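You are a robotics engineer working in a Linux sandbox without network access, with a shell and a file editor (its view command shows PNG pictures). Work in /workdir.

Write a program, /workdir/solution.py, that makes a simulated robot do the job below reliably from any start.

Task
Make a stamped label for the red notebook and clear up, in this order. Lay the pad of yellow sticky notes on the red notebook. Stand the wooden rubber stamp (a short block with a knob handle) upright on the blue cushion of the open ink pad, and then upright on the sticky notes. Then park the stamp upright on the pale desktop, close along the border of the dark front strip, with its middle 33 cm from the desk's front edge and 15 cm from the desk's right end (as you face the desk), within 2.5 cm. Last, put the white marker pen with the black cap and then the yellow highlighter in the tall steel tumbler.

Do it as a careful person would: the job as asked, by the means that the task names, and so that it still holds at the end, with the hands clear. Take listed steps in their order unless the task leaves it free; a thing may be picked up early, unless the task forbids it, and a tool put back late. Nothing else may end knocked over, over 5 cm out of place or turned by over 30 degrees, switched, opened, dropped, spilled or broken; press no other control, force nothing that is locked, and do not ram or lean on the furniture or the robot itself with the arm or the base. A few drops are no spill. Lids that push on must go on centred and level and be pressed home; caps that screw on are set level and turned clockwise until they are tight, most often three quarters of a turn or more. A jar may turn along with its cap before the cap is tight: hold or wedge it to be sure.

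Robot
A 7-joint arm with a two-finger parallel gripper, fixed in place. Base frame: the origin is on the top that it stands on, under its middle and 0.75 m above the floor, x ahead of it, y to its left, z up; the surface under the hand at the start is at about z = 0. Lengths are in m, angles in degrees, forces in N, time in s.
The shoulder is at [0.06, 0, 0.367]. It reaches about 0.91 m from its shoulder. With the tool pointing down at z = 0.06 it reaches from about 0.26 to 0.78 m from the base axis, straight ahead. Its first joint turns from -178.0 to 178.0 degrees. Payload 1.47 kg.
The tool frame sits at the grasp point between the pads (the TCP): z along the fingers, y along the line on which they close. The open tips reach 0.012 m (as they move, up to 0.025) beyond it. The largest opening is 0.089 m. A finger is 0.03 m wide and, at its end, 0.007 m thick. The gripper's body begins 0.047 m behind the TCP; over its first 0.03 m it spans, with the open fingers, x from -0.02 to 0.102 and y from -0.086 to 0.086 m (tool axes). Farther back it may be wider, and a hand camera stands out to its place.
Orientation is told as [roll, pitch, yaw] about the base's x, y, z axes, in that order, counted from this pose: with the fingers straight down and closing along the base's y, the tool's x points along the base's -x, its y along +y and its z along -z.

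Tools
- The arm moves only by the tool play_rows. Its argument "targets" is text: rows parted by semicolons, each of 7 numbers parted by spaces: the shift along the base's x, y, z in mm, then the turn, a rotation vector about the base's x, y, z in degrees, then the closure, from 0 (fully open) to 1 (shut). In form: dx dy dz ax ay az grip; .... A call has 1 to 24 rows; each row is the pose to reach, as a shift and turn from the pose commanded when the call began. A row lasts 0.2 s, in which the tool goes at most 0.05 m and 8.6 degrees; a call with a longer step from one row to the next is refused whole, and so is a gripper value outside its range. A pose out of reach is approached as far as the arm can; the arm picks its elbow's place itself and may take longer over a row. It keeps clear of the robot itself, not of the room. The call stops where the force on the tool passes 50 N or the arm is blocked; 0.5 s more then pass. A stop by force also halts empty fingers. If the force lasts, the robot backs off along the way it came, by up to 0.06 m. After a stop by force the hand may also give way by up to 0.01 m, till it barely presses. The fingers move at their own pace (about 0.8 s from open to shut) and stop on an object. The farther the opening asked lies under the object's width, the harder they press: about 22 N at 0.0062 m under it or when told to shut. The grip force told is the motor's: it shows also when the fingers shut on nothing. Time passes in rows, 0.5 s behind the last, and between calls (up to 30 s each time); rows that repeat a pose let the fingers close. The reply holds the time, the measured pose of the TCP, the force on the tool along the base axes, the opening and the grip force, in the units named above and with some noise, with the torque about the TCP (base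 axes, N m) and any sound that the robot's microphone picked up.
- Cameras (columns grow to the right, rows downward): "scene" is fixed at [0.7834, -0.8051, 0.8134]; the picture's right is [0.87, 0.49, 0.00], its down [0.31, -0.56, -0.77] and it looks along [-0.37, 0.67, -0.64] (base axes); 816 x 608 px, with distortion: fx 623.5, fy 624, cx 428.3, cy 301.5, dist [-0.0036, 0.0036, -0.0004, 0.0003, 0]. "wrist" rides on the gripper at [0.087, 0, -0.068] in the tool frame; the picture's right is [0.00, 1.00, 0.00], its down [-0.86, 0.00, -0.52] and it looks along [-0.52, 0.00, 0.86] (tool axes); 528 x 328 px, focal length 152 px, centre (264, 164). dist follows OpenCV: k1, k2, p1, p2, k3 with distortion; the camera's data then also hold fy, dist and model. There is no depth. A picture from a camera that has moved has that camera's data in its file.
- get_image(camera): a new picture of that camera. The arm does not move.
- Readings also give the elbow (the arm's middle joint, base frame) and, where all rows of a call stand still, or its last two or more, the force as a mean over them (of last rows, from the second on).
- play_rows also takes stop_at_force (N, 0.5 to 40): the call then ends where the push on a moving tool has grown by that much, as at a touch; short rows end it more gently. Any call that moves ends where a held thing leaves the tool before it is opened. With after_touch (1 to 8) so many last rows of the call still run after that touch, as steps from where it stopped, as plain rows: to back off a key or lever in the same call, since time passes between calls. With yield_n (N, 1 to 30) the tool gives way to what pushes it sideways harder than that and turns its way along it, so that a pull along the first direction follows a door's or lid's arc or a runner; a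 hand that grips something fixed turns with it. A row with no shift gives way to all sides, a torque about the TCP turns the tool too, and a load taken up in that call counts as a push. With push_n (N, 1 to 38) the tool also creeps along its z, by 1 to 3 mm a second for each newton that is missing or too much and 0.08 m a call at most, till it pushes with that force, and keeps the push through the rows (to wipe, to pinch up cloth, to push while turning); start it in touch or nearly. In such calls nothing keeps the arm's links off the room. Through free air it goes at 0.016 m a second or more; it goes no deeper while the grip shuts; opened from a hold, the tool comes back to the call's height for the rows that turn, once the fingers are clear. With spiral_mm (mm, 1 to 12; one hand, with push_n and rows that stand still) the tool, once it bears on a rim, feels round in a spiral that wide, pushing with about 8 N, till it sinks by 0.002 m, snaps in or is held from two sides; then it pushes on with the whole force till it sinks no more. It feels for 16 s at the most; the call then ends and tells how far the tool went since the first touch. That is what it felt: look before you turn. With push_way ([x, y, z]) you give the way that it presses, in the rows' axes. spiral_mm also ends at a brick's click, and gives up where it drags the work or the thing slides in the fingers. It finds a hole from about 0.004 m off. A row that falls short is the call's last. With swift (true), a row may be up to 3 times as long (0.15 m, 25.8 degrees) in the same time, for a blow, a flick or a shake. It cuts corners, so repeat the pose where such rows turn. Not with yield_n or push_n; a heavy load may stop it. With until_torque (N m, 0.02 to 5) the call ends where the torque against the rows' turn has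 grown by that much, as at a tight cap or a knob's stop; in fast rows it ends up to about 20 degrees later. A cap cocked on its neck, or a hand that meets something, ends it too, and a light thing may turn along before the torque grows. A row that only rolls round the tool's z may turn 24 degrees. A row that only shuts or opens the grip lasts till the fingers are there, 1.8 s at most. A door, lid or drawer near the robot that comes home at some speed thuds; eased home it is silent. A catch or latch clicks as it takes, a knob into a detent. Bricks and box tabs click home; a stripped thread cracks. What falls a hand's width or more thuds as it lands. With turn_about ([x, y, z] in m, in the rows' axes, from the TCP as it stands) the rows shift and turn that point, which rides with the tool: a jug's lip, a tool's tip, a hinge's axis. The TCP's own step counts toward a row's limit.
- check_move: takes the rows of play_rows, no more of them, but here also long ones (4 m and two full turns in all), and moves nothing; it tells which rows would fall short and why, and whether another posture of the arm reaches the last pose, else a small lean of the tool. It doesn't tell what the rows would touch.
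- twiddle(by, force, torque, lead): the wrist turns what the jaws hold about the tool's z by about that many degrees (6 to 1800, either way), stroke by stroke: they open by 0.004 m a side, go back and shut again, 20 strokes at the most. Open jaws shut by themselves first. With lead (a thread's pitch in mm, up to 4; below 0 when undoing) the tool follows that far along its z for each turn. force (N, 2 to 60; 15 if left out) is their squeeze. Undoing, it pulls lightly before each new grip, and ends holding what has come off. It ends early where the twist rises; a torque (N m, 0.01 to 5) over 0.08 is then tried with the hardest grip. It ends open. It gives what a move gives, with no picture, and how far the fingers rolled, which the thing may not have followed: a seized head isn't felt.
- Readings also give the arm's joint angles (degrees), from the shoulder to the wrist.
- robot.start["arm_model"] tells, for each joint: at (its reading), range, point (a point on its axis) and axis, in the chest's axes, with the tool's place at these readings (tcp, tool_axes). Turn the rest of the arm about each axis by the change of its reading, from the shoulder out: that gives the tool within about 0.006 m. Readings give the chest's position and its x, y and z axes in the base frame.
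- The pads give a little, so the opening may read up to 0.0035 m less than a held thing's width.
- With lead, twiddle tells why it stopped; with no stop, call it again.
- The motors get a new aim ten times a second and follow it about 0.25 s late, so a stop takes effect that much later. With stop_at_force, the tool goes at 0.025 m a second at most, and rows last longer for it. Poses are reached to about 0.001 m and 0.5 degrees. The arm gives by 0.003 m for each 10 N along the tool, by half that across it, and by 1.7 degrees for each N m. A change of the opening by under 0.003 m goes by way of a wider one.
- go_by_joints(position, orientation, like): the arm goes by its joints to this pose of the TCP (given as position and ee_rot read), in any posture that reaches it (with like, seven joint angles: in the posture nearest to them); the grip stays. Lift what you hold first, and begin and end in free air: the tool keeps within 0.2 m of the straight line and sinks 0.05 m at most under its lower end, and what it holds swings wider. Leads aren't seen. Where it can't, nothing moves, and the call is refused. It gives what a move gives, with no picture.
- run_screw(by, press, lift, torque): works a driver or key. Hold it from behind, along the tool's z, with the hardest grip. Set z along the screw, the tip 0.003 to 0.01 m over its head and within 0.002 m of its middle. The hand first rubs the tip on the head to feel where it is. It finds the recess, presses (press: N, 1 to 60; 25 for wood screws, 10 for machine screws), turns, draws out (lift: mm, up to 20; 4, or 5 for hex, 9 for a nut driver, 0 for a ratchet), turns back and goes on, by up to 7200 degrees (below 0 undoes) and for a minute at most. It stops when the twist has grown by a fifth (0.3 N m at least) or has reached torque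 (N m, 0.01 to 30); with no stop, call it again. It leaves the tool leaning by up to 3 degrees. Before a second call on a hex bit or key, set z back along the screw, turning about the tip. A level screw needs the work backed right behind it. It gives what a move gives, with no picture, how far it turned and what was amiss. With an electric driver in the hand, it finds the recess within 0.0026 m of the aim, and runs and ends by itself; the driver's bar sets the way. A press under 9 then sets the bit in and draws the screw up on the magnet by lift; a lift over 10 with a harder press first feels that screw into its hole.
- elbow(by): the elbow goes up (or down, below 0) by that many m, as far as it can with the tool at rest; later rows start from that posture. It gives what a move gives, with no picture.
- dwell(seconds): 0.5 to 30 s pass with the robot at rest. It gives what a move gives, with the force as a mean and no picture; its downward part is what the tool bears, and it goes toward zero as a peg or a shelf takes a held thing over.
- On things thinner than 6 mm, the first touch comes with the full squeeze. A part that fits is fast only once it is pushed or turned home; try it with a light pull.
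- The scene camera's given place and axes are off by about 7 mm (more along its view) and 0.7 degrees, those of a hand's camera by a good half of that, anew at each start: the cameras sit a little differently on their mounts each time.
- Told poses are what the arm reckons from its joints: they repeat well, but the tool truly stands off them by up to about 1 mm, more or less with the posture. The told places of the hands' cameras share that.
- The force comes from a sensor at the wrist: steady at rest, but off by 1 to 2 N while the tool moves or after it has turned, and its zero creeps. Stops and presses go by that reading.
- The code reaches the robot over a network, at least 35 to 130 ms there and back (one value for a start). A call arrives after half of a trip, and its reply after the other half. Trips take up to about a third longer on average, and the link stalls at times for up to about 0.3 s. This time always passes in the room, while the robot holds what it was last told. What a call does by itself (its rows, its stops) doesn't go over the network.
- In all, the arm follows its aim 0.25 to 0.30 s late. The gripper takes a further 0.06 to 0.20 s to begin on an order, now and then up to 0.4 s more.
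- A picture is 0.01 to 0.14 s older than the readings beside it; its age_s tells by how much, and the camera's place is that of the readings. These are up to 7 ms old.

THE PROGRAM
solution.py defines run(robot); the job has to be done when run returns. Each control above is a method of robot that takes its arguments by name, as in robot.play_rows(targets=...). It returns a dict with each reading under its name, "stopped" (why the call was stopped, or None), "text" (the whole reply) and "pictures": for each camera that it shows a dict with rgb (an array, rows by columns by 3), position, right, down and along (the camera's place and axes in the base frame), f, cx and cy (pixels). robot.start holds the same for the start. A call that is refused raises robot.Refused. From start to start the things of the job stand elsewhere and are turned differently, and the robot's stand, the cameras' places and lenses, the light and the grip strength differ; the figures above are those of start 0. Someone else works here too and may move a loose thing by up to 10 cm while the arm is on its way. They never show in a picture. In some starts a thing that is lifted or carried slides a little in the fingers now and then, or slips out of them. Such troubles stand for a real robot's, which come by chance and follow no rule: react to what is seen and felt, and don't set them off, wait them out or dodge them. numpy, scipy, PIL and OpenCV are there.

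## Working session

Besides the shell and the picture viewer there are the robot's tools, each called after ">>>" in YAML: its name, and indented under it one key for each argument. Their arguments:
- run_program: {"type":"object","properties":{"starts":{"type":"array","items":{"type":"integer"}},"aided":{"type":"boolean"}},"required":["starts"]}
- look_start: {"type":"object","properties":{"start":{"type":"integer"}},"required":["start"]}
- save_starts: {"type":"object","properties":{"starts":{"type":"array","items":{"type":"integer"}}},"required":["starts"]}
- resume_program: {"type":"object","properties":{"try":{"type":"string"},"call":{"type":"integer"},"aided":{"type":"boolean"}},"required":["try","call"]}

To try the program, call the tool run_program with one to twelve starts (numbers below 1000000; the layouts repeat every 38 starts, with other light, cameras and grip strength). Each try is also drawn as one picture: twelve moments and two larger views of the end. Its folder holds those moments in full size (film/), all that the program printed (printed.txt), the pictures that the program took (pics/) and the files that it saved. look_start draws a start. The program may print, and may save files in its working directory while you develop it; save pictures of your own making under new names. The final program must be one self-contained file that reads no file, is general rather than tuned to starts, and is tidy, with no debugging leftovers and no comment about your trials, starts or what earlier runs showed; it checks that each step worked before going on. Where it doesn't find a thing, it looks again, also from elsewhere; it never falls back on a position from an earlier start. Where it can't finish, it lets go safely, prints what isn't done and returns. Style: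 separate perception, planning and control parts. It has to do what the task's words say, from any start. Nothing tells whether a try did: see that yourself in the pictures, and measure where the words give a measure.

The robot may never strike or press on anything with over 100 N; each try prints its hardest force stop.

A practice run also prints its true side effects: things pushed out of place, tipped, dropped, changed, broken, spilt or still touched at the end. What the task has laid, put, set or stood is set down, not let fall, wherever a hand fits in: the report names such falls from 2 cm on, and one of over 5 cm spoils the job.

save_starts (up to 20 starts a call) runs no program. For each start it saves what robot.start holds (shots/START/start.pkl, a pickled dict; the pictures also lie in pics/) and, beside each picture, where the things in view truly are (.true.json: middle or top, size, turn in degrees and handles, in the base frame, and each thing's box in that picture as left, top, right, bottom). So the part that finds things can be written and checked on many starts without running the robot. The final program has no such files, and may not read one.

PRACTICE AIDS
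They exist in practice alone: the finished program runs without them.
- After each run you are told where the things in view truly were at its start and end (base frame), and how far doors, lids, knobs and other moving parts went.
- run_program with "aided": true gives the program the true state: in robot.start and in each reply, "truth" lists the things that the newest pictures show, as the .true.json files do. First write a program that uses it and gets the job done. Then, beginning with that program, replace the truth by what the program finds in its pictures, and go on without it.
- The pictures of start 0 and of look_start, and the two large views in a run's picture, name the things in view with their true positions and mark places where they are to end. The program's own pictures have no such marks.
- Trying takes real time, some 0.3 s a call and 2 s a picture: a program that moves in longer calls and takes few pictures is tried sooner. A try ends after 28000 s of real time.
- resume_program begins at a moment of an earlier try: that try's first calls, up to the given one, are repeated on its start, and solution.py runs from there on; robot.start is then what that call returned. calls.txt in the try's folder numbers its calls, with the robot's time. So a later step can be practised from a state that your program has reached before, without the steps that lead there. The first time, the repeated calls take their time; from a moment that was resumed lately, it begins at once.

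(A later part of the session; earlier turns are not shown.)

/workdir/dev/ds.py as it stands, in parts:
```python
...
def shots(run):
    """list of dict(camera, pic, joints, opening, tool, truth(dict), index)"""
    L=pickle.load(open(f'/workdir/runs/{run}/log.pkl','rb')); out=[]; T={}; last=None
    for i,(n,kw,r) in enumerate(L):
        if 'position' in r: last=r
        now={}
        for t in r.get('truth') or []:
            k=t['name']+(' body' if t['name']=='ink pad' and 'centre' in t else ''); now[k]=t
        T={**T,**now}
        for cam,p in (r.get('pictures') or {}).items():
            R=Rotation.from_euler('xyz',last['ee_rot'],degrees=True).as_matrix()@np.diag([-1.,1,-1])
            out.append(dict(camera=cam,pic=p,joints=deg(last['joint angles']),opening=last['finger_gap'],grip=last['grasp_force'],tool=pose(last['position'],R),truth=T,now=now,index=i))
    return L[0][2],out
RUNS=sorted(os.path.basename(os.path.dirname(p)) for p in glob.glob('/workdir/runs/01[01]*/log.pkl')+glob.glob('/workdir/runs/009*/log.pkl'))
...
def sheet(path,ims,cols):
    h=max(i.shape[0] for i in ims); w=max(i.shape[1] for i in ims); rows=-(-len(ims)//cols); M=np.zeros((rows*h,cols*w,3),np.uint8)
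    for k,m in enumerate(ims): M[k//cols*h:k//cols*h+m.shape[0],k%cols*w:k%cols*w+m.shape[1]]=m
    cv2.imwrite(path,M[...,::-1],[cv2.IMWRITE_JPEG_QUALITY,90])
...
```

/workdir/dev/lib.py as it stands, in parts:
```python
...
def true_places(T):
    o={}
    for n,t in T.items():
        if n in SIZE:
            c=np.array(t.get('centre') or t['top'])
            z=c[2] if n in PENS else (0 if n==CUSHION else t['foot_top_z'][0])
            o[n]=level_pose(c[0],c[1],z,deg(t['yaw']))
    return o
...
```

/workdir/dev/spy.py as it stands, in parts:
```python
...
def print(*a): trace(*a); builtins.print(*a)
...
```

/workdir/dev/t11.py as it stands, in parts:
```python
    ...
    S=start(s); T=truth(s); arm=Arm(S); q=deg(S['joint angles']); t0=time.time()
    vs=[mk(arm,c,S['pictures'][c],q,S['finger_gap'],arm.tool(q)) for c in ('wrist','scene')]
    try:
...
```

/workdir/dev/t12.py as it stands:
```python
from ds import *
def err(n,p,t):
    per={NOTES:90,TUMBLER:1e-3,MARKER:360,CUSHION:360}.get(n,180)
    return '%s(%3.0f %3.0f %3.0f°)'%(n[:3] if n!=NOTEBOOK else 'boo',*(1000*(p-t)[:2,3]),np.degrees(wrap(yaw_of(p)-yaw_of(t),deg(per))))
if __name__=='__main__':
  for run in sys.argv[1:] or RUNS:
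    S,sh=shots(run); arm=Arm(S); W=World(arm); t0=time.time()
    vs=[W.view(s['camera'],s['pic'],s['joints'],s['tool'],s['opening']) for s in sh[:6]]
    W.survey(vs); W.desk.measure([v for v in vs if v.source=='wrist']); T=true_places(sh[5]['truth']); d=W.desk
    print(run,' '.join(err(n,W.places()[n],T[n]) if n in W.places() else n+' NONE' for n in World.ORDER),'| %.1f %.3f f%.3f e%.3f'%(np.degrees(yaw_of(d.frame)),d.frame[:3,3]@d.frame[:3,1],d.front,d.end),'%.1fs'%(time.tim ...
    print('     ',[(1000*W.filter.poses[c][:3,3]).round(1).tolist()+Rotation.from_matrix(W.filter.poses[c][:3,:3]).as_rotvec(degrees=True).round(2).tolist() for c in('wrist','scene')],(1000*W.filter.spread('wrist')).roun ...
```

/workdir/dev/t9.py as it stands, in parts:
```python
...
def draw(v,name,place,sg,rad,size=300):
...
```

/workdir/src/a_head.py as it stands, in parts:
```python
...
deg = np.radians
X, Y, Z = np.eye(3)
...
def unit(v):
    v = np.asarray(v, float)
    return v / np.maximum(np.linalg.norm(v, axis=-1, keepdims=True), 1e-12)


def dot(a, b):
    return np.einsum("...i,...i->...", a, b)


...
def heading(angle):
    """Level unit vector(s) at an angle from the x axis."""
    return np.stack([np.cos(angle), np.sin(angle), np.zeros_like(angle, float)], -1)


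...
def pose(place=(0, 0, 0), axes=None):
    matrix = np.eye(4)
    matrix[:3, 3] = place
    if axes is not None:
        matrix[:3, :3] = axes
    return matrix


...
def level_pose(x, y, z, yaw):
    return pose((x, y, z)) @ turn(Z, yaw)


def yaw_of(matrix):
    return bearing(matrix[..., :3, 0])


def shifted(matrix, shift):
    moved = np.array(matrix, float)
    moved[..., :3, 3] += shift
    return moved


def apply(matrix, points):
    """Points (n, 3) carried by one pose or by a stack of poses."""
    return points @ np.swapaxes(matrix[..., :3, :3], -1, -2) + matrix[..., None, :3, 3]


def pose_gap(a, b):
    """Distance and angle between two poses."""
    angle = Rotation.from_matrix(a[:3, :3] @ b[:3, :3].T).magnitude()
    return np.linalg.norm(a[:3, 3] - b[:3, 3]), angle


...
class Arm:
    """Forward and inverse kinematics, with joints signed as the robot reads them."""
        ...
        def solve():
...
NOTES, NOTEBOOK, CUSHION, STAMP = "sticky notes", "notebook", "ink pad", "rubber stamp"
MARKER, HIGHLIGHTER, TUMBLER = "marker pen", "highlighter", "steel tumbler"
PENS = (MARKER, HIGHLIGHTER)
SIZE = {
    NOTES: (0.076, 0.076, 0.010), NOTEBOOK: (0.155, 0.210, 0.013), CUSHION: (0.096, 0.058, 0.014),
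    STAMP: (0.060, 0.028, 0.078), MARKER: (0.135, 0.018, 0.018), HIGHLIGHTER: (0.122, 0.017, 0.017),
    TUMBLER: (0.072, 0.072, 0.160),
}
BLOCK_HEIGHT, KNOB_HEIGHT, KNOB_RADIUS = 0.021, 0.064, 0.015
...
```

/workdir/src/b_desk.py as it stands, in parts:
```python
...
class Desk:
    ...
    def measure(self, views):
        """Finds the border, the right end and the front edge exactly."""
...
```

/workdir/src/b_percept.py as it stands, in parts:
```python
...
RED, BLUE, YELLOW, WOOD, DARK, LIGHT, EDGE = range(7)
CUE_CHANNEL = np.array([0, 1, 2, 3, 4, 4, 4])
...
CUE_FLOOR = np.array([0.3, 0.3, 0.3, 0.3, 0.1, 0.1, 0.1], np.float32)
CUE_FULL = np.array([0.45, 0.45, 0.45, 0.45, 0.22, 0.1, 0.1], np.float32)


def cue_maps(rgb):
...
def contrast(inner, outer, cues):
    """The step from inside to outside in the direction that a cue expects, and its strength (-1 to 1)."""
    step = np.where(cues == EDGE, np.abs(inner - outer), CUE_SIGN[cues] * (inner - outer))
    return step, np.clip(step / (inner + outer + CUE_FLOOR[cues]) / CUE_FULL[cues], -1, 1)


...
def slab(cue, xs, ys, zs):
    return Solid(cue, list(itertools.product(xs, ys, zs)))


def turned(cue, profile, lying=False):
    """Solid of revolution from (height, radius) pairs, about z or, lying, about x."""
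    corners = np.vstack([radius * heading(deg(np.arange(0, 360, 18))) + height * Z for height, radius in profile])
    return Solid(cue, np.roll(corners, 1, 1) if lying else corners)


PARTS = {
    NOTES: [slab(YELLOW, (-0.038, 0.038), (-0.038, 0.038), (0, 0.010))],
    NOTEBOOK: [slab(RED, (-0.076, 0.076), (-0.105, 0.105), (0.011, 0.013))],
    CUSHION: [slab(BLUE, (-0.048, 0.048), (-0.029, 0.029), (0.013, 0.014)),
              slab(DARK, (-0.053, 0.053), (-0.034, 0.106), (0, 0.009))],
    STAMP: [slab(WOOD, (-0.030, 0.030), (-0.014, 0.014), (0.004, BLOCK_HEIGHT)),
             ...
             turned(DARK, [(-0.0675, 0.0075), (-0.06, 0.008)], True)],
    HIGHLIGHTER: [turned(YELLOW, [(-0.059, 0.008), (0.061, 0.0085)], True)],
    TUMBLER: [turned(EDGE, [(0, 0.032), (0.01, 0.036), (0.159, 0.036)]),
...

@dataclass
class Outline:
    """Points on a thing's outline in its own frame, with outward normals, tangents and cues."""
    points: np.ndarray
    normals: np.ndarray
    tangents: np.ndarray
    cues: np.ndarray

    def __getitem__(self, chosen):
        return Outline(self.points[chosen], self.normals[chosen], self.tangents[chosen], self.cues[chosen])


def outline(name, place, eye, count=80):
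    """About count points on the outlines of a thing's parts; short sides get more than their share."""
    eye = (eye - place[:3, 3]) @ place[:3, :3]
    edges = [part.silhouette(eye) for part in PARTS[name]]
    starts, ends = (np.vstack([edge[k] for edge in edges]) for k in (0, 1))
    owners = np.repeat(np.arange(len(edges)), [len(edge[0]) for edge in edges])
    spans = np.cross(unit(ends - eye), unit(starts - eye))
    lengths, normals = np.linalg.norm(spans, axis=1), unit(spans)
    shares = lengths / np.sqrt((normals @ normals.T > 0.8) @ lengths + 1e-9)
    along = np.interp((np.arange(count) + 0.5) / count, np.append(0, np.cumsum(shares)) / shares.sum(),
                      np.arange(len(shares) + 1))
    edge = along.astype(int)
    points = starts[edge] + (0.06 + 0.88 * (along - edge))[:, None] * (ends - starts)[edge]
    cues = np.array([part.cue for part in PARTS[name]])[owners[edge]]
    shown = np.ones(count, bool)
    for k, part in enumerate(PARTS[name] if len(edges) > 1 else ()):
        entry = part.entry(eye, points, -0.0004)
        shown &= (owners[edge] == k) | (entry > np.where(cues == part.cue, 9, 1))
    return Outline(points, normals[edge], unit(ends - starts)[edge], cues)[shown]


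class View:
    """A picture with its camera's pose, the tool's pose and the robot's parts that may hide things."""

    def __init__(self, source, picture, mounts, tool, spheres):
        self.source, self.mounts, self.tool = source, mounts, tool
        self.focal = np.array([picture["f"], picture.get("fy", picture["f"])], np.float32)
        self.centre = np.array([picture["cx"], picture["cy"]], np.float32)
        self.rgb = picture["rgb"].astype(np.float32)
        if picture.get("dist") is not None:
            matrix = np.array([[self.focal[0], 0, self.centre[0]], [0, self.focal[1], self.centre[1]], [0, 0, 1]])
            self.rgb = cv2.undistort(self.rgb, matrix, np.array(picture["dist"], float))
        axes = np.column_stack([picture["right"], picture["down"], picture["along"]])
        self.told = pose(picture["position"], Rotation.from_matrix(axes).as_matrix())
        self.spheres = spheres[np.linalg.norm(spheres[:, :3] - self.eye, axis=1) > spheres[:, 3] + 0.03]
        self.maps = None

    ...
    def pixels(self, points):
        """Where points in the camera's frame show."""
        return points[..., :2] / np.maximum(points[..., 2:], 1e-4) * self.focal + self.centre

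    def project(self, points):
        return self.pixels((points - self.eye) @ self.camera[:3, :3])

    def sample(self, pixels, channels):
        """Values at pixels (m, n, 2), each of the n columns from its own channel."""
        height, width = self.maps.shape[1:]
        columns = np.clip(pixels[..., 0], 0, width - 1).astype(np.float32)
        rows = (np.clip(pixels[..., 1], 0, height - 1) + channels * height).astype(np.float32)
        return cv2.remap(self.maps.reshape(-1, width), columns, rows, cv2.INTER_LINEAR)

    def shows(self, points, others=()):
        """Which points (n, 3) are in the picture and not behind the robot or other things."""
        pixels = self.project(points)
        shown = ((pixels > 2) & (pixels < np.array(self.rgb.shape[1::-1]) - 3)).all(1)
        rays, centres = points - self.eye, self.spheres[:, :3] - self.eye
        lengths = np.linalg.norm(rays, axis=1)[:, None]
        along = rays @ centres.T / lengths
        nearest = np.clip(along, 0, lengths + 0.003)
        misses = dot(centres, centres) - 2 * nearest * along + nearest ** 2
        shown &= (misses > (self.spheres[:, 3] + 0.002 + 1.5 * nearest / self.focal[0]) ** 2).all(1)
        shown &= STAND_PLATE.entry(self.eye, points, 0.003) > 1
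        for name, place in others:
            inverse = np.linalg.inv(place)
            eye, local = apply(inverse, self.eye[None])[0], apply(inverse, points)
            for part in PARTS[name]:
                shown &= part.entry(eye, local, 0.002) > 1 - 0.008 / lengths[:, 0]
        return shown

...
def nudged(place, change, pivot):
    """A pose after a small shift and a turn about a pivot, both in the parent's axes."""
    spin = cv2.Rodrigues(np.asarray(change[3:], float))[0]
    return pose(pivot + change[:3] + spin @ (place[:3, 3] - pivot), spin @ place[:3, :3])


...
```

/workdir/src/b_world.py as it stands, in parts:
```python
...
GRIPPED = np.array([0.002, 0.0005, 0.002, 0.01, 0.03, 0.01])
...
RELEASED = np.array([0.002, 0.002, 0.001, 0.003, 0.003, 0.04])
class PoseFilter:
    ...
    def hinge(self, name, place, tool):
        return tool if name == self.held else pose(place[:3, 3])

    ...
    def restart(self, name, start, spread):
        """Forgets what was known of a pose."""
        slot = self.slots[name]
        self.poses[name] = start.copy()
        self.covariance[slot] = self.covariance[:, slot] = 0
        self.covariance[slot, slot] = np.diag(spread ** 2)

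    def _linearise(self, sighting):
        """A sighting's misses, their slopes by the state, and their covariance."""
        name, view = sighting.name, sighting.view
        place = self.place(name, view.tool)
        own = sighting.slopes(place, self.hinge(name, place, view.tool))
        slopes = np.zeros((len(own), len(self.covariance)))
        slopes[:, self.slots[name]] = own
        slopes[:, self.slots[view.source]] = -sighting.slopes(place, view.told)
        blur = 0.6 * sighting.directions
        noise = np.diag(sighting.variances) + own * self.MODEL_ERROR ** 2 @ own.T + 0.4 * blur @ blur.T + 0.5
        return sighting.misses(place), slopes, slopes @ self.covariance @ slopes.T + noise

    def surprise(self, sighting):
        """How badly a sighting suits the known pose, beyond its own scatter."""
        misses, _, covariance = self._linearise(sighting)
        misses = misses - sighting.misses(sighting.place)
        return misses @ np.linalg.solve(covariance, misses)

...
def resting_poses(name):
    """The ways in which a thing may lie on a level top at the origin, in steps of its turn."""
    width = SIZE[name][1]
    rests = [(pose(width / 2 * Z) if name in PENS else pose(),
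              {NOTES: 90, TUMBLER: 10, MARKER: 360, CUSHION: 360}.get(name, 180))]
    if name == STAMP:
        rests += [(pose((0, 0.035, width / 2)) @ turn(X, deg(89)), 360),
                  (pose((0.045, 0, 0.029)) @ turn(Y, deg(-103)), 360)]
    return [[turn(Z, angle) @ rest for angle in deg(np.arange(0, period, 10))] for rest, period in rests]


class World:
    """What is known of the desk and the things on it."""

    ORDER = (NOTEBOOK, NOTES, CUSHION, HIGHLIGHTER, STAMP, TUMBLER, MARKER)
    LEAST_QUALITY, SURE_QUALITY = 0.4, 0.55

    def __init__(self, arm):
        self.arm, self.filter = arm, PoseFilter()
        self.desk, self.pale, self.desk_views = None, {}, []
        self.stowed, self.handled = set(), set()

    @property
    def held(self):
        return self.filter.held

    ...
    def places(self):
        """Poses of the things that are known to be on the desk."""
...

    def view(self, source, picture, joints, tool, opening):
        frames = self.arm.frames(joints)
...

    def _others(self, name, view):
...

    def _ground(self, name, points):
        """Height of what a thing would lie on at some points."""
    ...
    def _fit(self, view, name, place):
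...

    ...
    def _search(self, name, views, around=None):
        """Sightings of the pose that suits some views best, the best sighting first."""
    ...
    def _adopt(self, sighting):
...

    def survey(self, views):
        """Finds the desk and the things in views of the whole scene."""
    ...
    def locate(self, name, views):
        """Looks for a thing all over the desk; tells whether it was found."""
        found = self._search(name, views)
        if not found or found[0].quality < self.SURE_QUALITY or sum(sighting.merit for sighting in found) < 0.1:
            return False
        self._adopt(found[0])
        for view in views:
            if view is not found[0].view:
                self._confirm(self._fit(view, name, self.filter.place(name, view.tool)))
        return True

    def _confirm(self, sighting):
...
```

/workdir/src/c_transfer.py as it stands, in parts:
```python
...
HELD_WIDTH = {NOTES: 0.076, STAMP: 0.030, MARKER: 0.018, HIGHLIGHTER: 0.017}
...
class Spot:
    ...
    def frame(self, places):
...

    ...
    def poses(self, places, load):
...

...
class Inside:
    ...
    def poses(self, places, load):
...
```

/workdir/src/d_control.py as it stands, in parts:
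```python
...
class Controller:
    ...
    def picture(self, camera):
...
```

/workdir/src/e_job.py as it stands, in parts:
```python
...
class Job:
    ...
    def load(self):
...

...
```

View /workdir/dev/v.jpg

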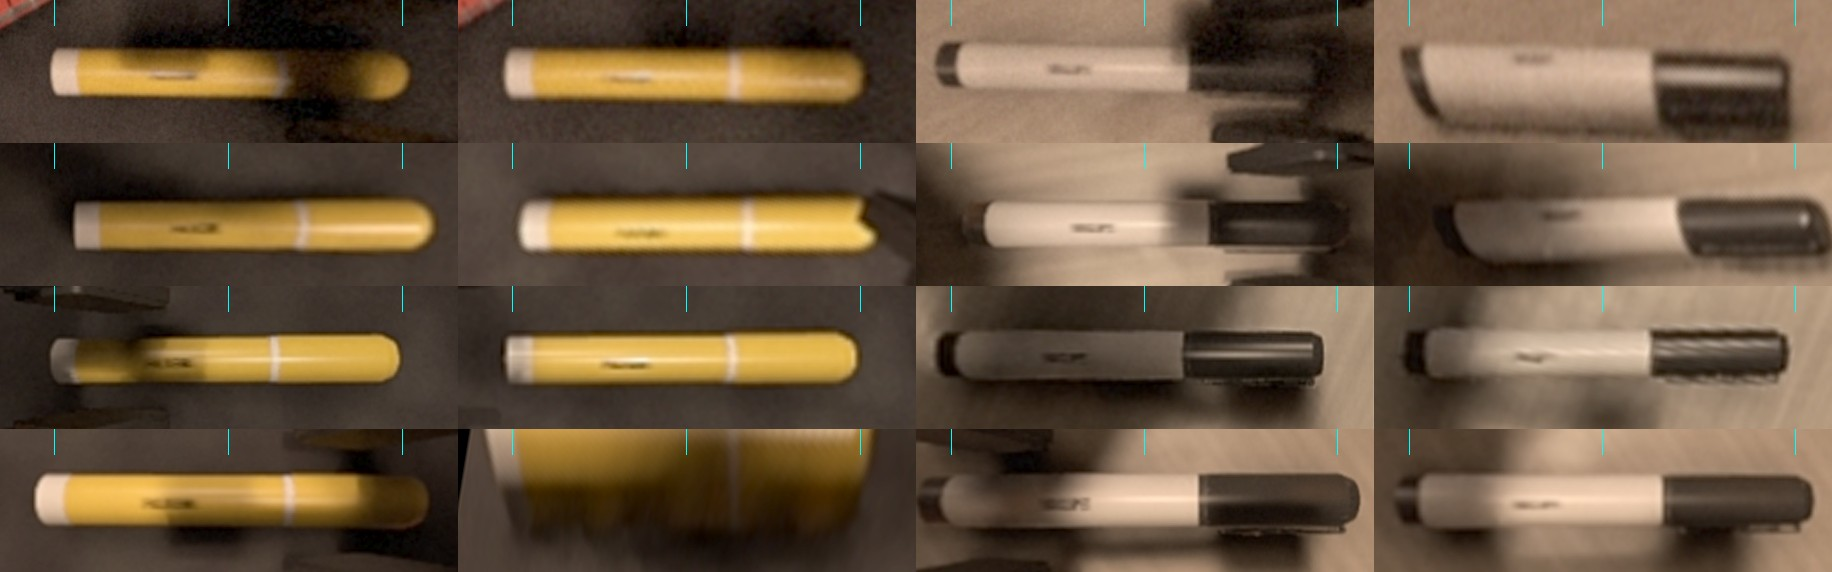

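View /workdir/dev/v2.jpg

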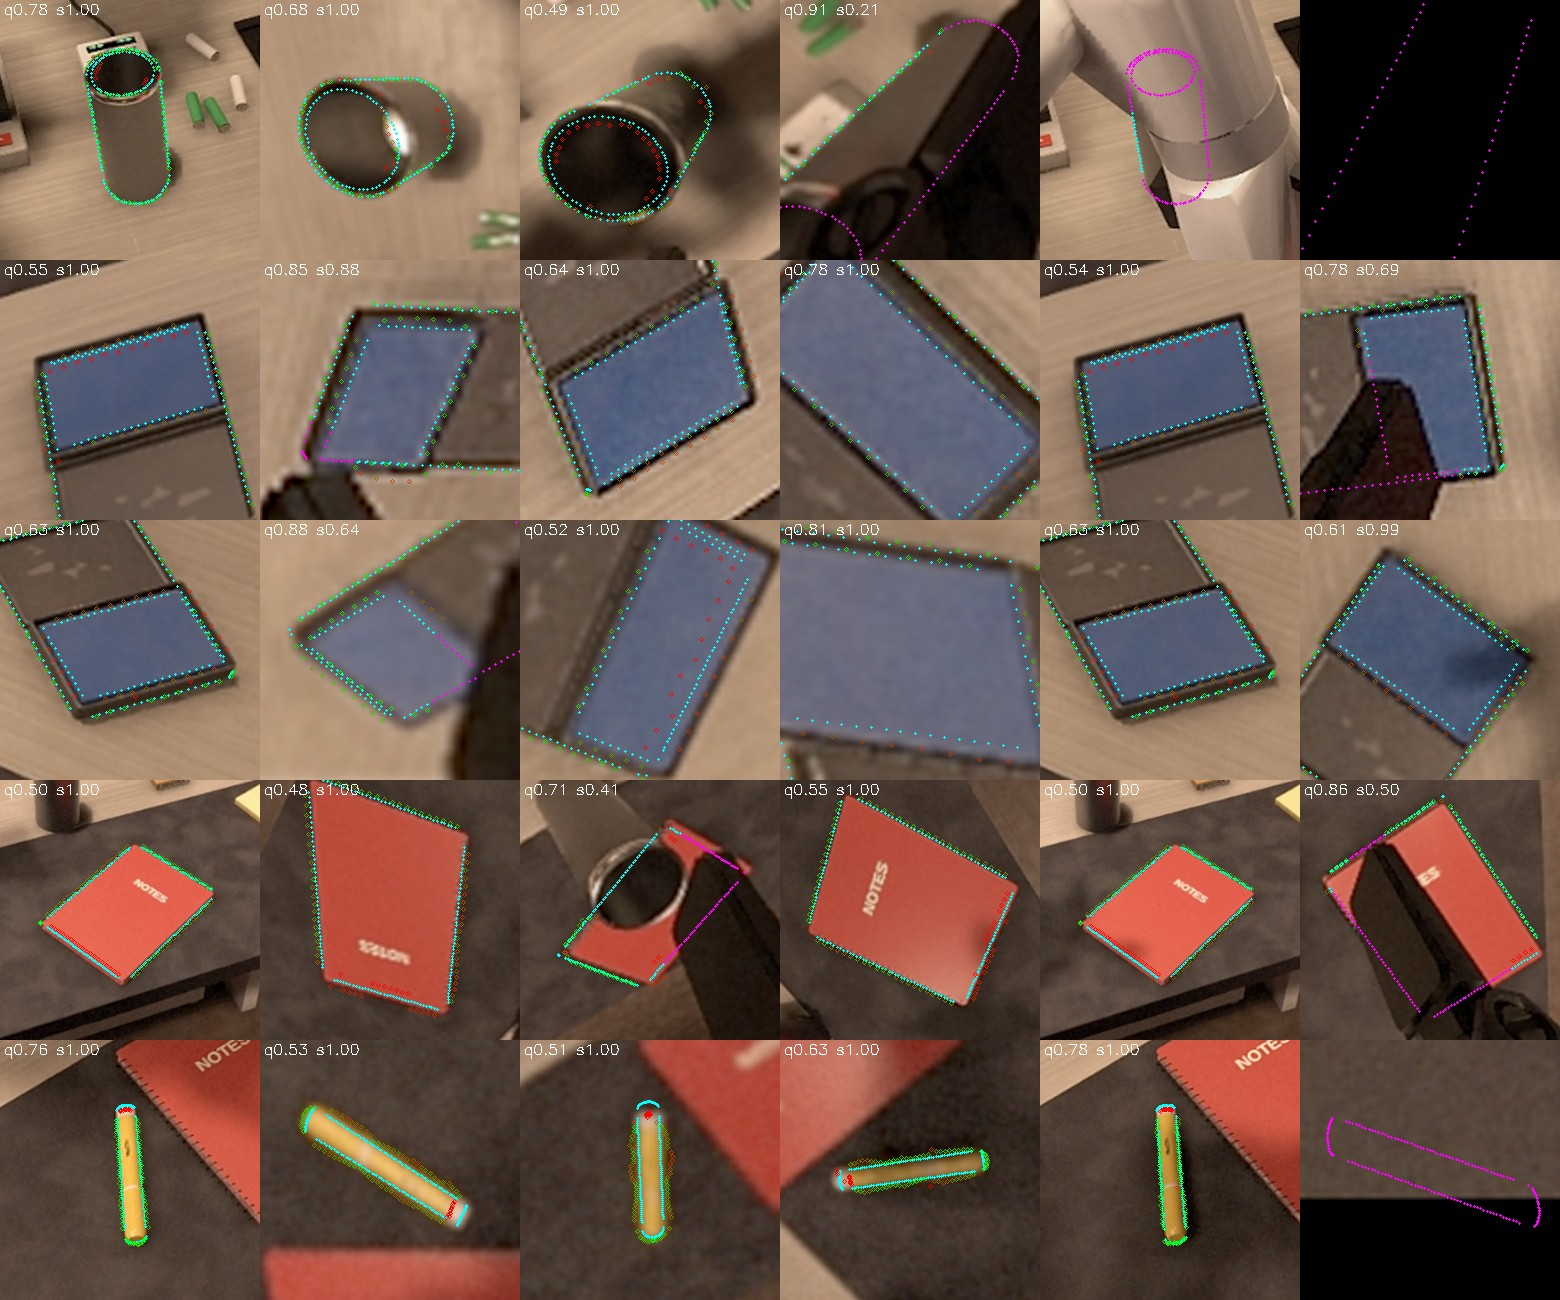

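```bash
cd /workdir && python - <<'E'
p='src/b_percept.py'; s=open(p).read()
a=s.index('@dataclass\nclass Sighting:')
s=s[:a]+'''@dataclass
class Sighting:
    """A thing's outline matched to the edges in one picture. Colours bleed outwards by a halo."""
    name: str
    view: View
    place: np.ndarray
    points: np.ndarray
    directions: np.ndarray
    coloured: np.ndarray
    halo: float
    edges: np.ndarray
    weights: np.ndarray
    share: float

    @property
    def quality(self):
        return self.weights.mean()

    @property
    def pixel_size(self):
        return np.linalg.norm(self.place[:3, 3] - self.view.eye) / self.view.focal[0]

    @property
    def merit(self):
        """Above 0 if it speaks for the pose; more so, the more of the thing is shown and the closer."""
        return (self.quality - 0.4) * self.share / max(1.0, 500 * self.pixel_size)

    def misses(self, place):
        """How far the edges lie outside the outline of a pose, in pixels."""
        return self.edges - self.halo * self.coloured - dot(self.view.project(apply(place, self.points)), self.directions)

    def slopes(self, place, hinge):
        """Change of the outline's pixels per shift along a frame's axes and per turn about them."""
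        points, camera = apply(place, self.points), self.view.camera
        local = (points - camera[:3, 3]) @ camera[:3, :3]
        across = self.directions * self.view.focal / local[:, 2:]
        pull = np.column_stack([across, -dot(across, local[:, :2]) / local[:, 2]]) @ camera[:3, :3].T
        return np.hstack([pull @ hinge[:3, :3], np.cross(points - hinge[:3, 3], pull) @ hinge[:3, :3]])


def match_edges(view, name, place, halo, reach, others):
    """Looks for an edge within reach (m) of each visible point of a thing's outline."""
    whole = outline(name, place, view.eye)
    line = whole[view.shows(apply(place, whole.points), others)]
    if len(line.points) < 12:
        return None
    pixels, ahead, beside = (view.project(apply(place, line.points + step))
                             for step in (0, 1e-4 * line.tangents, reach * line.normals))
    tangents, coloured = unit(ahead - pixels), line.cues < DARK
    directions = np.column_stack([tangents[:, 1], -tangents[:, 0]])
    widths = np.maximum(np.abs(dot(beside - pixels, directions)), 1.5)
    pixels = pixels + halo * coloured[:, None] * directions
    span = np.ceil(min(1.5 * widths.max(), 25)) + 2
    offsets = np.arange(-span, span + 0.1, 0.5)
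    profile = np.mean([view.sample(pixels + offsets[:, None, None] * directions + side * tangents, CUE_CHANNEL[line.cues])
                       for side in (-1, 0, 1)], 0)
    steps, strengths = contrast(profile[:-6], profile[6:], line.cues)
    peaks = (steps[1:-1] >= steps[:-2]) & (steps[1:-1] >= steps[2:])
    offsets = offsets[4:-4]
    merits = peaks * np.clip(strengths[1:-1], 0, 1) * np.exp(-0.5 * (offsets[:, None] / widths) ** 2)
    best, each = (merits * (1 + 0.2 * steps[1:-1] / (np.abs(steps).max(0) + 1e-6))).argmax(0), np.arange(len(pixels))
    before, peak, after = (steps[best + k, each] for k in range(3))
    found = offsets[best] + 0.25 * np.clip((after - before) / (2 * peak - before - after + 1e-6), -1, 1)
    return Sighting(name, view, place, line.points, directions, coloured, halo, dot(pixels, directions) + found,
                    merits[best, each], len(pixels) / len(whole.points))


def fit(view, name, start, hinge, spread, others):
    """Draws a thing's pose to the edges near its outline; it may shift and turn in a hinge frame by a spread."""
    axes, spread = hinge[:3, :3], np.append(spread, HALO_SPREAD)
    change, place = np.zeros(7), start
    for reach in (0.006, 0.004, 0.003):
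        sighting = match_edges(view, name, place, HALO + change[6], reach, others)
        if sighting is None:
            return None
        scale = max(1.0, 0.7 * reach / sighting.pixel_size)
        for _ in range(3):
            misses = sighting.misses(place)
            slopes = np.column_stack([sighting.slopes(place, hinge), sighting.coloured])
            weights = 0.4 * sighting.weights / (1 + (misses / scale) ** 2) / scale ** 2
            change += np.linalg.solve(slopes.T * weights @ slopes + np.diag(spread ** -2.0),
                                      slopes.T @ (weights * misses) - change / spread ** 2)
            place = nudged(start, np.append(axes @ change[:3], axes @ change[3:6]), hinge[:3, 3])
            sighting.halo = HALO + change[6]
    return match_edges(view, name, place, HALO + change[6], 0.002, others)


def sweep(view, name, rests, shifts, count=3):
    """The poses, of some rests each moved by some shifts, whose outlines suit a picture best."""
    body = PARTS[name][0]
    middles = apply(np.array(rests), body.corners.mean(0)[None]).mean(0) + shifts
    around = np.vstack([np.zeros(3), 0.25 * SIZE[name][0] * heading(deg(np.arange(0, 360, 45)))])
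    pixels = view.project(middles[:, None] + around)
    useful = view.frames(pixels) & (np.linalg.norm(middles - view.eye, axis=1) < 0.004 * view.focal[0])[:, None]
    if body.cue < DARK:
        useful &= view.sample(pixels, body.cue) > 0.5
    useful = useful.sum(1) > 1
    groups = np.unique(np.round(unit(middles[useful] - view.eye) / 0.5), axis=0, return_inverse=True)[1]
    found, inverse = [], np.linalg.inv(view.camera)
    for group in np.unique(groups):
        spots = shifts[useful][groups == group]
        moves = (spots @ inverse[:3, :3].T).astype(np.float32)[:, None]
        for rest in rests:
            line = outline(name, shifted(rest, spots.mean(0)), view.eye, 36)
            sides = [apply(inverse @ rest, line.points + side * line.normals).astype(np.float32) for side in (-0.005, 0.005)]
            inner, outer = (view.sample(view.pixels(moves + side), CUE_CHANNEL[line.cues]) for side in sides)
            scores = contrast(inner, outer, line.cues)[1].mean(1)
            found.append((scores.max(), shifted(rest, spots[scores.argmax()])))
    chosen = []
    for score, place in sorted(found, key=lambda pair: -pair[0]):
        if score < 0.2 or len(chosen) == count:
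            break
        if all(shift > 0.015 or angle > deg(25) for shift, angle in (pose_gap(place, other) for other in chosen)):
            chosen.append(place)
    return chosen
'''
s=s.replace('''        return points[..., :2] / np.maximum(points[..., 2:], 1e-4) * self.focal + self.centre
''','''        depths = np.maximum(points[..., 2], 1e-4)
        return np.stack([points[..., k] / depths * self.focal[k] + self.centre[k] for k in (0, 1)], -1)

    def frames(self, pixels):
        return ((pixels > 2) & (pixels < np.array(self.rgb.shape[1::-1]) - 3)).all(-1)
''')
s=s.replace('''        pixels = self.project(points)
        shown = ((pixels > 2) & (pixels < np.array(self.rgb.shape[1::-1]) - 3)).all(1)
''','''        shown = self.frames(self.project(points))
''')
s=s.replace("CUE_FULL = np.array([0.45, 0.45, 0.45, 0.45, 0.22, 0.1, 0.1], np.float32)\n","CUE_FULL = np.array([0.45, 0.45, 0.45, 0.45, 0.22, 0.1, 0.1], np.float32)\nHALO, HALO_SPREAD = 0.8, 0.8\n")
s=s.replace("HIGHLIGHTER: [turned(YELLOW, [(-0.059, 0.008), (0.061, 0.0085)], True)],","""HIGHLIGHTER: [turned(YELLOW, [(-0.053, 0.0083), (0.055, 0.0085), (0.061, 0.005)], True),
                  turned(LIGHT, [(-0.061, 0.008), (-0.053, 0.0083)], True)],""")
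s=s.replace("slab(DARK, (-0.053, 0.053), (-0.034, 0.106), (0, 0.009))","slab(DARK, (-0.054, 0.054), (-0.035, 0.107), (0, 0.012))")
open(p,'w').write(s)

p='src/b_world.py'; s=open(p).read()
s=s.replace('''        blur = 0.6 * sighting.directions
        noise = np.diag(sighting.variances) + own * self.MODEL_ERROR ** 2 @ own.T + 0.4 * blur @ blur.T + 0.5
''','''        scatter = (1 + sighting.misses(sighting.place) ** 2) / np.maximum(sighting.weights, 1e-3)
        shared = np.column_stack([own * self.MODEL_ERROR, 0.5 * sighting.directions,
                                  HALO_SPREAD * sighting.coloured, np.full(len(own), 0.5)])
        noise = np.diag(scatter) + shared @ shared.T
''')
s=s.replace("{NOTES: 90, TUMBLER: 10, MARKER: 360, CUSHION: 360}.get(name, 180))]","{NOTES: 90, TUMBLER: 10, NOTEBOOK: 180, STAMP: 180}.get(name, 360))]")
s=s.replace("LEAST_QUALITY, SURE_QUALITY = 0.4, 0.55","LEAST_QUALITY, SURE_QUALITY = 0.45, 0.6")
s=s.replace("if not found or found[0].quality < self.SURE_QUALITY or sum(sighting.merit for sighting in found) < 0.1:","if sum(sighting.merit for sighting in found) < 0.15:")
s+='''
    def _follow(self, view, name, sought):
        """Updates a thing's pose from a view, looking round it if it isn't just where it was."""
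        place = self.filter.place(name, view.tool)
        sighting = self._fit(view, name, place)
        plain = sighting and sighting.share > 0.6 and sighting.pixel_size < 0.003
        if sought or (plain and sighting.quality < self.LEAST_QUALITY):
            rival = next(iter(self._search(name, [view], place)), None)
            if rival and rival.quality > self.SURE_QUALITY and rival.merit > (sighting.merit if sighting else 0) + 0.04:
                sighting = rival
        if self._confirm(sighting):
            return True
        if sighting and sighting.quality > self.SURE_QUALITY and sighting.merit > (0.1 if sought else 0.15):
            self._adopt(sighting)
            return True
        return False

    def observe(self, view, sought=()):
        """Takes in a view; returns the names of the things that were seen in it."""
        known = [name for name in self.ORDER if name in self.filter.poses and name not in self.stowed]
        return {name for name in known if self._follow(view, name, name in sought or name == self.held)}

    def take(self, name, tool):
        """The fingers have closed on a thing, which draws it to their middle."""
        in_hand = np.linalg.inv(tool) @ self.filter.poses[name]
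        if name == STAMP:
            in_hand[1, 3] -= apply(in_hand, KNOB_HEIGHT * Z[None])[0, 1]
        else:
            axes = in_hand[:3, :1] if name in PENS else in_hand[:3, :2]
            along = axes[:, np.abs(axes[1]).argmin()]
            in_hand = pose(axes=Rotation.align_vectors(along * (1, 0, 1), along)[0].as_matrix()) @ in_hand
            in_hand[1, 3] = 0
        self.filter.held = name
        self.filter.restart(name, in_hand, GRIPPED)
        self.handled.add(name)

    def release(self, tool):
        """The held thing has been set down level, or it has left the fingers."""
        name, place = self.held, tool @ self.in_hand
        self.filter.held = None
        rest = level_pose(*place[:2, 3], self._ground(name, place[None, :3, 3])[0], yaw_of(place))
        self.filter.restart(name, rest @ resting_poses(name)[0][0], RELEASED)
'''
open(p,'w').write(s)
E
cd dev && cat > rp.py <<'E'
# replay logged runs through the World
from t12 import *
from t9 import draw
def replay(run,verbose=False,hook=None):
    L=pickle.load(open(f'/workdir/runs/{run}/log.pkl','rb')); S,sh=shots(run); arm=Arm(S); W=World(arm); t0=time.time()
    vs=[W.view(s['camera'],s['pic'],s['joints'],s['tool'],s['opening']) for s in sh[:6]]
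    W.survey(vs); W.desk.measure([v for v in vs if v.source=='wrist']); T=true_places(sh[5]['truth']); d=W.desk
    print(run,' '.join(err(n,W.places()[n],T[n]) if n in W.places() else n+' NONE' for n in World.ORDER),'| %.1f %.3f f%.3f e%.3f'%(np.degrees(yaw_of(d.frame)),d.frame[:3,3]@d.frame[:3,1],d.front,d.end),'%.1fs'%(time.time()-t0))
    byi={s['index']:s for s in sh[6:]}; out=[]; ad=W._adopt
    def adopt(sg): out.append('ADOPT[%d %s q%.2f s%.2f d%.0f]'%(i,sg.name[:6],sg.quality,sg.share,1000*pose_gap(sg.place,W.filter.place(sg.name,sg.view.tool))[0])); ad(sg)
    W._adopt=adopt
    for i,(n,kw,r) in enumerate(L):
        if i<=sh[5]['index']: continue
        if 'position' in r:
            tool=pose(r['position'],Rotation.from_euler('xyz',r['ee_rot'],degrees=True).as_matrix()@np.diag([-1.,1,-1])); g=r['grasp_force']>10 and r['finger_gap']>.008
            if g and not W.held:
                nm=min((k for k in HELD_WIDTH if k in W.places()),key=lambda k:abs(HELD_WIDTH[k]-r['finger_gap'])*5+np.linalg.norm((W.places()[k]-tool)[:3,3]))
                out.append('TAKE '+err(nm,W.places()[nm],T[nm])); W.take(nm,tool)
            elif W.held and not g:
                nm=W.held; W.release(tool)
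                if nm in PENS and r['finger_gap']>.02: W.stowed.add(nm)
        if i in byi:
            s=byi[i]; T=true_places(s['truth']); v=W.view(s['camera'],s['pic'],s['joints'],s['tool'],s['opening'])
            P=W.places(); near=min(P,key=lambda k:np.linalg.norm((T[k]-s['tool'])[:2,3]))
            seen=W.observe(v,[near] if s['camera']=='wrist' else [])
            if near not in seen and s['camera']=='wrist' and not W.held and np.linalg.norm((T[near]-s['tool'])[:2,3])<.1: out.append('unseen[%d %s]'%(i,near[:6]))
            if W.held and W.held in s['now']:
                p=W.filter.place(W.held,s['tool']); c=apply(p,np.array([[0,0,0 if W.held in PENS else SIZE[W.held][2]/2]]))[0]; e=1000*np.linalg.norm(c-s['now'][W.held]['centre'])
                if e>4 or verbose: out.append('held[%d %s %s %.0fmm%s]'%(i,W.held[:6],s['camera'][0],e,'' if W.held in seen else ' unseen'))
            if hook: hook(W,v,s,T)
    print('    ',' '.join(out),'| %.0fs'%(time.time()-t0),(1000*W.filter.poses['wrist'][:3,3]).round(1),flush=True)
    return W
if __name__=='__main__':
    for run in sys.argv[1:] or RUNS: replay(run)
E
(python rp.py 009_start0 010_start1 010_start2 010_start3 010_start6 011_start10 > o1.txt 2>&1 &); python rp.py 011_start12 011_start13 011_start19 011_start34 011_start4 011_start5 011_start7 > o2.txt 2>&1; sleep 20; cat o1.txt o2.txt
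```

```text
009_start0 boo( -0  -0   0°) sti( -0  -2  -0°) ink( -0  -2   0°) hig( -2  -0   0°) rub( -0  -2  -1°) ste( -0  -1  -0°) mar(  1  -1  -0°) | 0.0 -0.077 f-0.322 e0.900 18.7s
     TAKE sti( -1  -2  -0°) TAKE rub( -1  -0  -1°) ADOPT[44 notebo q0.90 s0.56 d11] ADOPT[44 sticky q0.92 s0.62 d18] TAKE rub(  0   0  -0°) ADOPT[49 notebo q0.95 s0.85 d10] ADOPT[49 sticky q0.94 s0.61 d14] ADOPT[52 rubber q0.84 s0.95 d9] held[52 rubber w 15mm] TAKE rub( -1   1   1°) TAKE mar( -0   0  -0°) TAKE hig( -2   1   1°) | 30s [ 1.4 -0.1 -4.7]
010_start1 boo(  4  -1   0°) sti( -1  -1  -0°) ink( -1  -2  -1°) hig( -2  -2  -0°) rub( -0  -1  -1°) ste(  0  -1   0°) mar( -1  -0  -0°) | 0.0 -0.076 f-0.322 e0.952 19.9s
     TAKE sti( -0   0  -0°) ADOPT[17 sticky q0.88 s0.76 d5] held[17 sticky w 5mm] TAKE rub(  1  -0  -1°) TAKE rub(  3  -1  -2°) ADOPT[64 sticky q0.90 s0.76 d1] TAKE rub(  2  -1  -1°) ADOPT[67 rubber q0.70 s0.72 d7] ADOPT[69 rubber q0.80 s0.66 d1] held[70 rubber s 4mm] ADOPT[80 notebo q0.83 s0.82 d7] TAKE mar( -1   0   0°) ADOPT[104 sticky q0.90 s0.55 d13] TAKE hig( -0  -0   0°) ADOPT[110 highli q0.93 s0.85 d13] held[110 highli w 11mm] held[117 highli w 11mm] ADOPT[118 sticky q0.96 s1.00 d14] held[118 highli s 11mm unseen] held[120 highli w 12mm] ADOPT[121 highli q0.66 s0.93 d8] held[121 highli s 5mm] | 32s [ 0.  -2.   4.4]
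010_start2 boo(  1  -3  -0°) sti( -1  -1  -1°) ink( -1  -2  -0°) hig( -2   4   0°) rub( -2   0   0°) ste( -1  -0  -0°) mar( -1  -1  -0°) | 0.0 -0.076 f-0.322 e0.949 20.2s
     ADOPT[9 sticky q0.97 s1.00 d86] TAKE sti( -1  -1  -0°) ADOPT[17 sticky q0.95 s0.94 d12] TAKE sti( -1  -2  -1°) TAKE sti( -1  -2  -1°) TAKE rub( -1   1   1°) ADOPT[62 notebo q0.90 s0.68 d8] TAKE rub(  1   0  -2°) ADOPT[80 rubber q0.70 s0.77 d6] held[80 rubber w 10mm] held[81 rubber s 5mm] TAKE rub( -1  -0   0°) TAKE mar( -2  -1   0°) ADOPT[134 sticky q1.00 s0.38 d11] TAKE hig( -1   2   0°) ADOPT[144 sticky q0.79 s1.00 d10] | 35s [-1.3 -1.4 -7.7]
010_start3 boo( -1  -5   0°) sti( -1  -3  -0°) ink( -1  -1  -0°) hig( -3  -0   0°) rub( -2  -1  -3°) ste( -0  -1  -0°) mar( -1  -2  -1°) | -0.2 -0.072 f-0.322 e0.948 17.6s
     TAKE sti( -1  -3  -0°) ADOPT[28 highli q0.82 s1.00 d12] TAKE rub( -2  -0  -1°) TAKE rub( -1  -1   0°) ADOPT[53 rubber q0.83 s0.70 d10] held[53 rubber w 8mm] held[54 rubber s 5mm] TAKE rub( -1  -1   1°) TAKE mar( -1  -1  -0°) ADOPT[108 notebo q0.98 s0.42 d7] TAKE hig( -2   1   1°) ADOPT[118 notebo q0.90 s0.76 d8] ADOPT[120 highli q0.85 s0.77 d18] held[120 highli w 17mm] held[121 highli s 17mm unseen] | 27s [1.9 1.3 0.8]
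010_start6 boo( -3  -1  -0°) sti(  3  -5  -0°) ink( -0  -1   0°) hig( -2  -0  -0°) rub(  1  -3  -1°) ste( -2  -0  -0°) mar( -3  -0  -0°) | 0.0 -0.077 f-0.322 e0.952 17.7s
     TAKE sti(  0  -3  -0°) held[18 sticky w 4mm] TAKE rub(  0  -3  -0°) TAKE rub( -0  -1   1°) ADOPT[57 notebo q0.98 s0.81 d4] | 22s [ 1.1 -0.1  4.5]
011_start10 boo(  2  -5  -0°) sti( -4  -3  -1°) ink(  1  -3  -0°) hig( -2   1  -1°) rub( -3  -2  -1°) ste( -0  -1  -0°) mar(  1   0  -1°) | -0.2 -0.074 f-0.322 e0.950 13.8s
     TAKE sti( -3  -1  -1°) TAKE rub( -3  -0  -0°) TAKE rub( -1  -1   1°) TAKE rub(  0   0   1°) ADOPT[71 rubber q0.95 s0.68 d12] held[71 rubber w 15mm] held[73 rubber w 15mm] held[74 rubber s 5mm] TAKE mar(  0  -1  -0°) ADOPT[96 marker q0.81 s0.72 d6] ADOPT[112 highli q0.65 s0.65 d44] TAKE hig( -0   0   0°) ADOPT[121 highli q0.77 s0.74 d26] | 28s [ 1.4  2.1 -1. ]
011_start12 boo( -1  -5   0°) sti(  1  -1  -0°) ink(  2  -2   0°) hig( -5  -3   0°) rub(  2  -2  -0°) ste( -0  -2  -0°) mar( -1  -0  -0°) | 0.2 -0.081 f-0.318 e0.904 18.7s
     ADOPT[12 sticky q0.99 s0.96 d76] TAKE sti( -0  -2   0°) TAKE rub(  1  -0   1°) ADOPT[39 rubber q0.81 s0.69 d11] held[39 rubber w 10mm] held[41 rubber w 11mm] ADOPT[42 rubber q0.80 s0.73 d15] held[42 rubber s 18mm] TAKE rub(  1  -1  -2°) ADOPT[59 rubber q0.70 s0.68 d10] TAKE rub( -0  -2   1°) TAKE mar( -1   0  -0°) TAKE hig( -1  -1   0°) held[116 highli w 4mm] held[123 highli w 4mm] | 31s [ 3.3 -2.4 -8.2]
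011_start13 boo(  2  -7   0°) sti( -0  -2   0°) ink( -1  -3   0°) hig( -1  -2  -0°) rub( -1  -0  -3°) ste( -1  -2   0°) mar( -0  -2  -0°) | 0.0 -0.077 f-0.322 e0.949 16.8s
     TAKE sti( -0  -3   0°) ADOPT[32 sticky q0.81 s0.36 d13] TAKE rub( -1  -0  -1°) TAKE rub(  0  -1  -1°) ADOPT[54 sticky q0.94 s0.59 d8] ADOPT[55 rubber q0.93 s0.57 d8] held[55 rubber s 9mm] TAKE rub( -7   6   1°) held[69 rubber w 5mm] held[71 rubber w 5mm] ADOPT[72 rubber q0.72 s0.65 d7] held[72 rubber s 11mm] TAKE mar( -1  -2  -0°) ADOPT[94 marker q0.87 s0.76 d5] ADOPT[106 sticky q0.84 s0.42 d10] TAKE hig( -1  -2  -0°) ADOPT[114 highli q0.87 s1.00 d133] TAKE hig( -2  -2  -0°) ADOPT[127 highli q0.81 s0.89 d10] ADOPT[129 highli q0.72 s1.00 d8] ADOPT[133 highli q0.81 s0.92 d2] ADOPT[139 sticky q0.88 s0.62 d7] TAKE hig( -2  -2  -0°) ADOPT[145 highli q0.86 s0.79 d20] held[145 highli w 22mm] held[146 highli s 22mm unseen] | 29s [-2.4 -3.5 -2.5]
011_start19 boo( -0   0  -0°) sti(  2  -5   0°) ink( -1   1  -0°) hig( -1   0  -0°) rub( -1   1   0°) ste( -1   2  -0°) mar(  0   0   0°) | 0.0 -0.075 f-0.322 e1.050 15.7s
     TAKE sti(  0  -2   0°) ADOPT[31 marker q0.84 s0.45 d2] TAKE rub(  0   1  -0°) ADOPT[40 marker q0.86 s1.00 d3] ADOPT[46 rubber q0.84 s1.00 d1] ADOPT[48 notebo q0.93 s0.59 d13] TAKE rub(  1  -0   0°) ADOPT[56 sticky q0.89 s0.53 d2] ADOPT[56 rubber q0.98 s0.51 d6] ADOPT[57 notebo q0.92 s0.95 d12] held[57 rubber s 4mm] | 21s [5.  0.6 5.2]
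011_start34 boo( -1  -4   0°) sti(  3  -2  -0°) ink( -1  -1  -1°) hig(  1   0   1°) rub( -0  -1   0°) ste(  1  -1   0°) mar(  1  -1  -1°) | -45.0 -0.075 f-0.326 e1.004 17.2s
     TAKE sti(  1  -1  -0°) ADOPT[20 sticky q0.86 s0.75 d3] TAKE rub( -0   0  -1°) ADOPT[46 notebo q0.97 s0.47 d17] TAKE rub( -1   1  -1°) ADOPT[55 rubber q0.79 s0.59 d8] ADOPT[61 notebo q0.91 s0.90 d18] | 23s [-0.8 -1.7 10.3]
011_start4 boo( -0  -0   0°) sti( -0  -2   0°) ink( -0   1   0°) hig( -0   1  -0°) rub( -1   1   1°) ste(  1   1   0°) mar(  3   0  -0°) | 0.2 -0.077 f-0.322 e1.002 18.9s
     TAKE sti( -2   0   0°) ADOPT[15 notebo q0.89 s0.69 d5] ADOPT[17 notebo q0.98 s0.53 d7] ADOPT[17 sticky q0.87 s0.79 d4] held[17 sticky w 6mm] held[18 sticky s 5mm] TAKE rub(  1   2   1°) ADOPT[42 sticky q0.97 s0.49 d13] TAKE rub( -0   2   1°) ADOPT[62 sticky q0.97 s1.00 d10] | 23s [ 0.4 -3.  10. ]
011_start5 boo( -3   0   0°) sti( -2  -0  -1°) ink( -1  -1   0°) hig(  0  -2   0°) rub( -1  -0   0°) ste( -1  -0  -0°) mar( -0  -1   0°) | 0.0 -0.075 f-0.322 e1.002 17.9s
     ADOPT[12 rubber q0.87 s0.91 d1] TAKE sti( -1  -1  -0°) TAKE rub( -1   1  -1°) TAKE rub( -1  -0   1°) held[53 rubber w 4mm] | 23s [0.8 1.3 0.9]
011_start7 boo( -0  -0  -1°) sti( -1  -1  -1°) ink(  1  -2   0°) hig( -2   2  -0°) rub( -3  -4  -1°) ste(  2   0  -0°) mar(  1   2  -2°) | -0.2 -0.075 f-0.318 e0.900 13.9s
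     TAKE sti( -2  -1  -1°) TAKE rub( -3  -3  -0°) ADOPT[35 rubber q0.91 s0.57 d2] held[35 rubber w 8mm] held[37 rubber w 9mm] ADOPT[38 rubber q0.94 s0.71 d7] held[38 rubber s 6mm] TAKE rub( -1  -1   0°) TAKE rub( -2   0   0°) held[69 rubber w 4mm] ADOPT[89 notebo q0.91 s0.33 d8] ADOPT[89 sticky q0.97 s0.42 d8] TAKE mar( -1   1  -1°) ADOPT[96 notebo q0.94 s1.00 d9] ADOPT[110 sticky q0.91 s0.49 d5] TAKE hig( -3   0  -0°) | 26s [-1.   0.2 -4.9]
```

```bash
cd /workdir/dev && cat > t16.py <<'E'
from rp import *
ims=[]
def mk(idx):
    def hook(W,v,s,T): pass
    return hook
import rp
def go(run,idx):
    orig=World._follow
    def follow(self,view,name,sought):
        i=cur[0]
        if (i,name) in idx:
            p=self.filter.place(name,view.tool); sg=self._fit(view,name,p); m=match_edges(view,name,p,HALO,.002,self._others(name,view))
            rad=.7*max(SIZE[name]); ims.append(draw(view,name,p,m,rad,300)); ims.append(draw(view,name,sg.place if sg else p,sg,rad,300))
            print(run,i,name,sg and (round(self.filter.surprise(sg),1),round(sg.halo,1),(1000*(sg.place-p)[:3,3]).round()))
        return orig(self,view,name,sought)
    World._follow=follow
    S,sh=shots(run); cur=[0]; ov=World.view
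    ix={id(s['pic']['rgb'].tobytes()[:5000].__hash__()):0 for s in sh}; ix={s['pic']['rgb'].tobytes()[:9000]:s['index'] for s in sh}
    def view(self,c,p,*a): cur[0]=ix[p['rgb'].tobytes()[:9000]]; return ov(self,c,p,*a)
    World.view=view
    replay(run); World._follow=orig; World.view=ov
go('010_start1',{(17,NOTES),(67,STAMP),(110,HIGHLIGHTER),(104,NOTES),(80,NOTEBOOK)})
go('009_start0',{(44,NOTES),(52,STAMP),(49,NOTEBOOK)})
go('011_start10',{(71,STAMP),(96,MARKER),(121,HIGHLIGHTER),(112,HIGHLIGHTER)})
sheet('v.jpg',ims,6)
E
python t16.py | grep -v TAKE
```

```text
010_start1 boo(  4  -1   0°) sti( -1  -1  -0°) ink( -1  -2  -1°) hig( -2  -2  -0°) rub( -0  -1  -1°) ste(  0  -1   0°) mar( -1  -0  -0°) | 0.0 -0.076 f-0.322 e0.952 18.3s
010_start1 17 sticky notes (np.float64(22.6), np.float64(0.7), array([-4.,  4., -1.]))
010_start1 67 rubber stamp (np.float64(1.6), np.float64(0.4), array([-3., -0., -2.]))
010_start1 80 notebook (np.float64(32.3), np.float64(1.1), array([-3.,  7.,  0.]))
010_start1 104 sticky notes (np.float64(65.3), np.float64(0.7), array([12.,  4., -0.]))
010_start1 110 highlighter (np.float64(0.8), np.float64(0.3), array([-0.,  2., -1.]))
009_start0 boo( -0  -0   0°) sti( -0  -2  -0°) ink( -0  -2   0°) hig( -2  -0   0°) rub( -0  -2  -1°) ste( -0  -1  -0°) mar(  1  -1  -0°) | 0.0 -0.077 f-0.322 e0.900 14.6s
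009_start0 44 sticky notes (np.float64(31.8), np.float64(-1.4), array([-10., -15.,  -0.]))
009_start0 49 notebook (np.float64(45.0), np.float64(1.5), array([-10.,  -0.,   0.]))
009_start0 52 rubber stamp (np.float64(2.5), np.float64(0.3), array([-0., -1., -2.]))
011_start10 boo(  2  -5  -0°) sti( -4  -3  -1°) ink(  1  -3  -0°) hig( -2   1  -1°) rub( -3  -2  -1°) ste( -0  -1  -0°) mar(  1   0  -1°) | -0.2 -0.074 f-0.322 e0.950 13.2s
011_start10 71 rubber stamp (np.float64(0.1), np.float64(0.7), array([ 1.,  0., -1.]))
011_start10 96 marker pen (np.float64(38.0), np.float64(0.8), array([ 3., -5.,  0.]))
011_start10 112 highlighter (np.float64(6.5), np.float64(0.8), array([2., 4., 0.]))
011_start10 121 highlighter (np.float64(48.6), np.float64(-0.2), array([ -5.,   1., -25.]))
```

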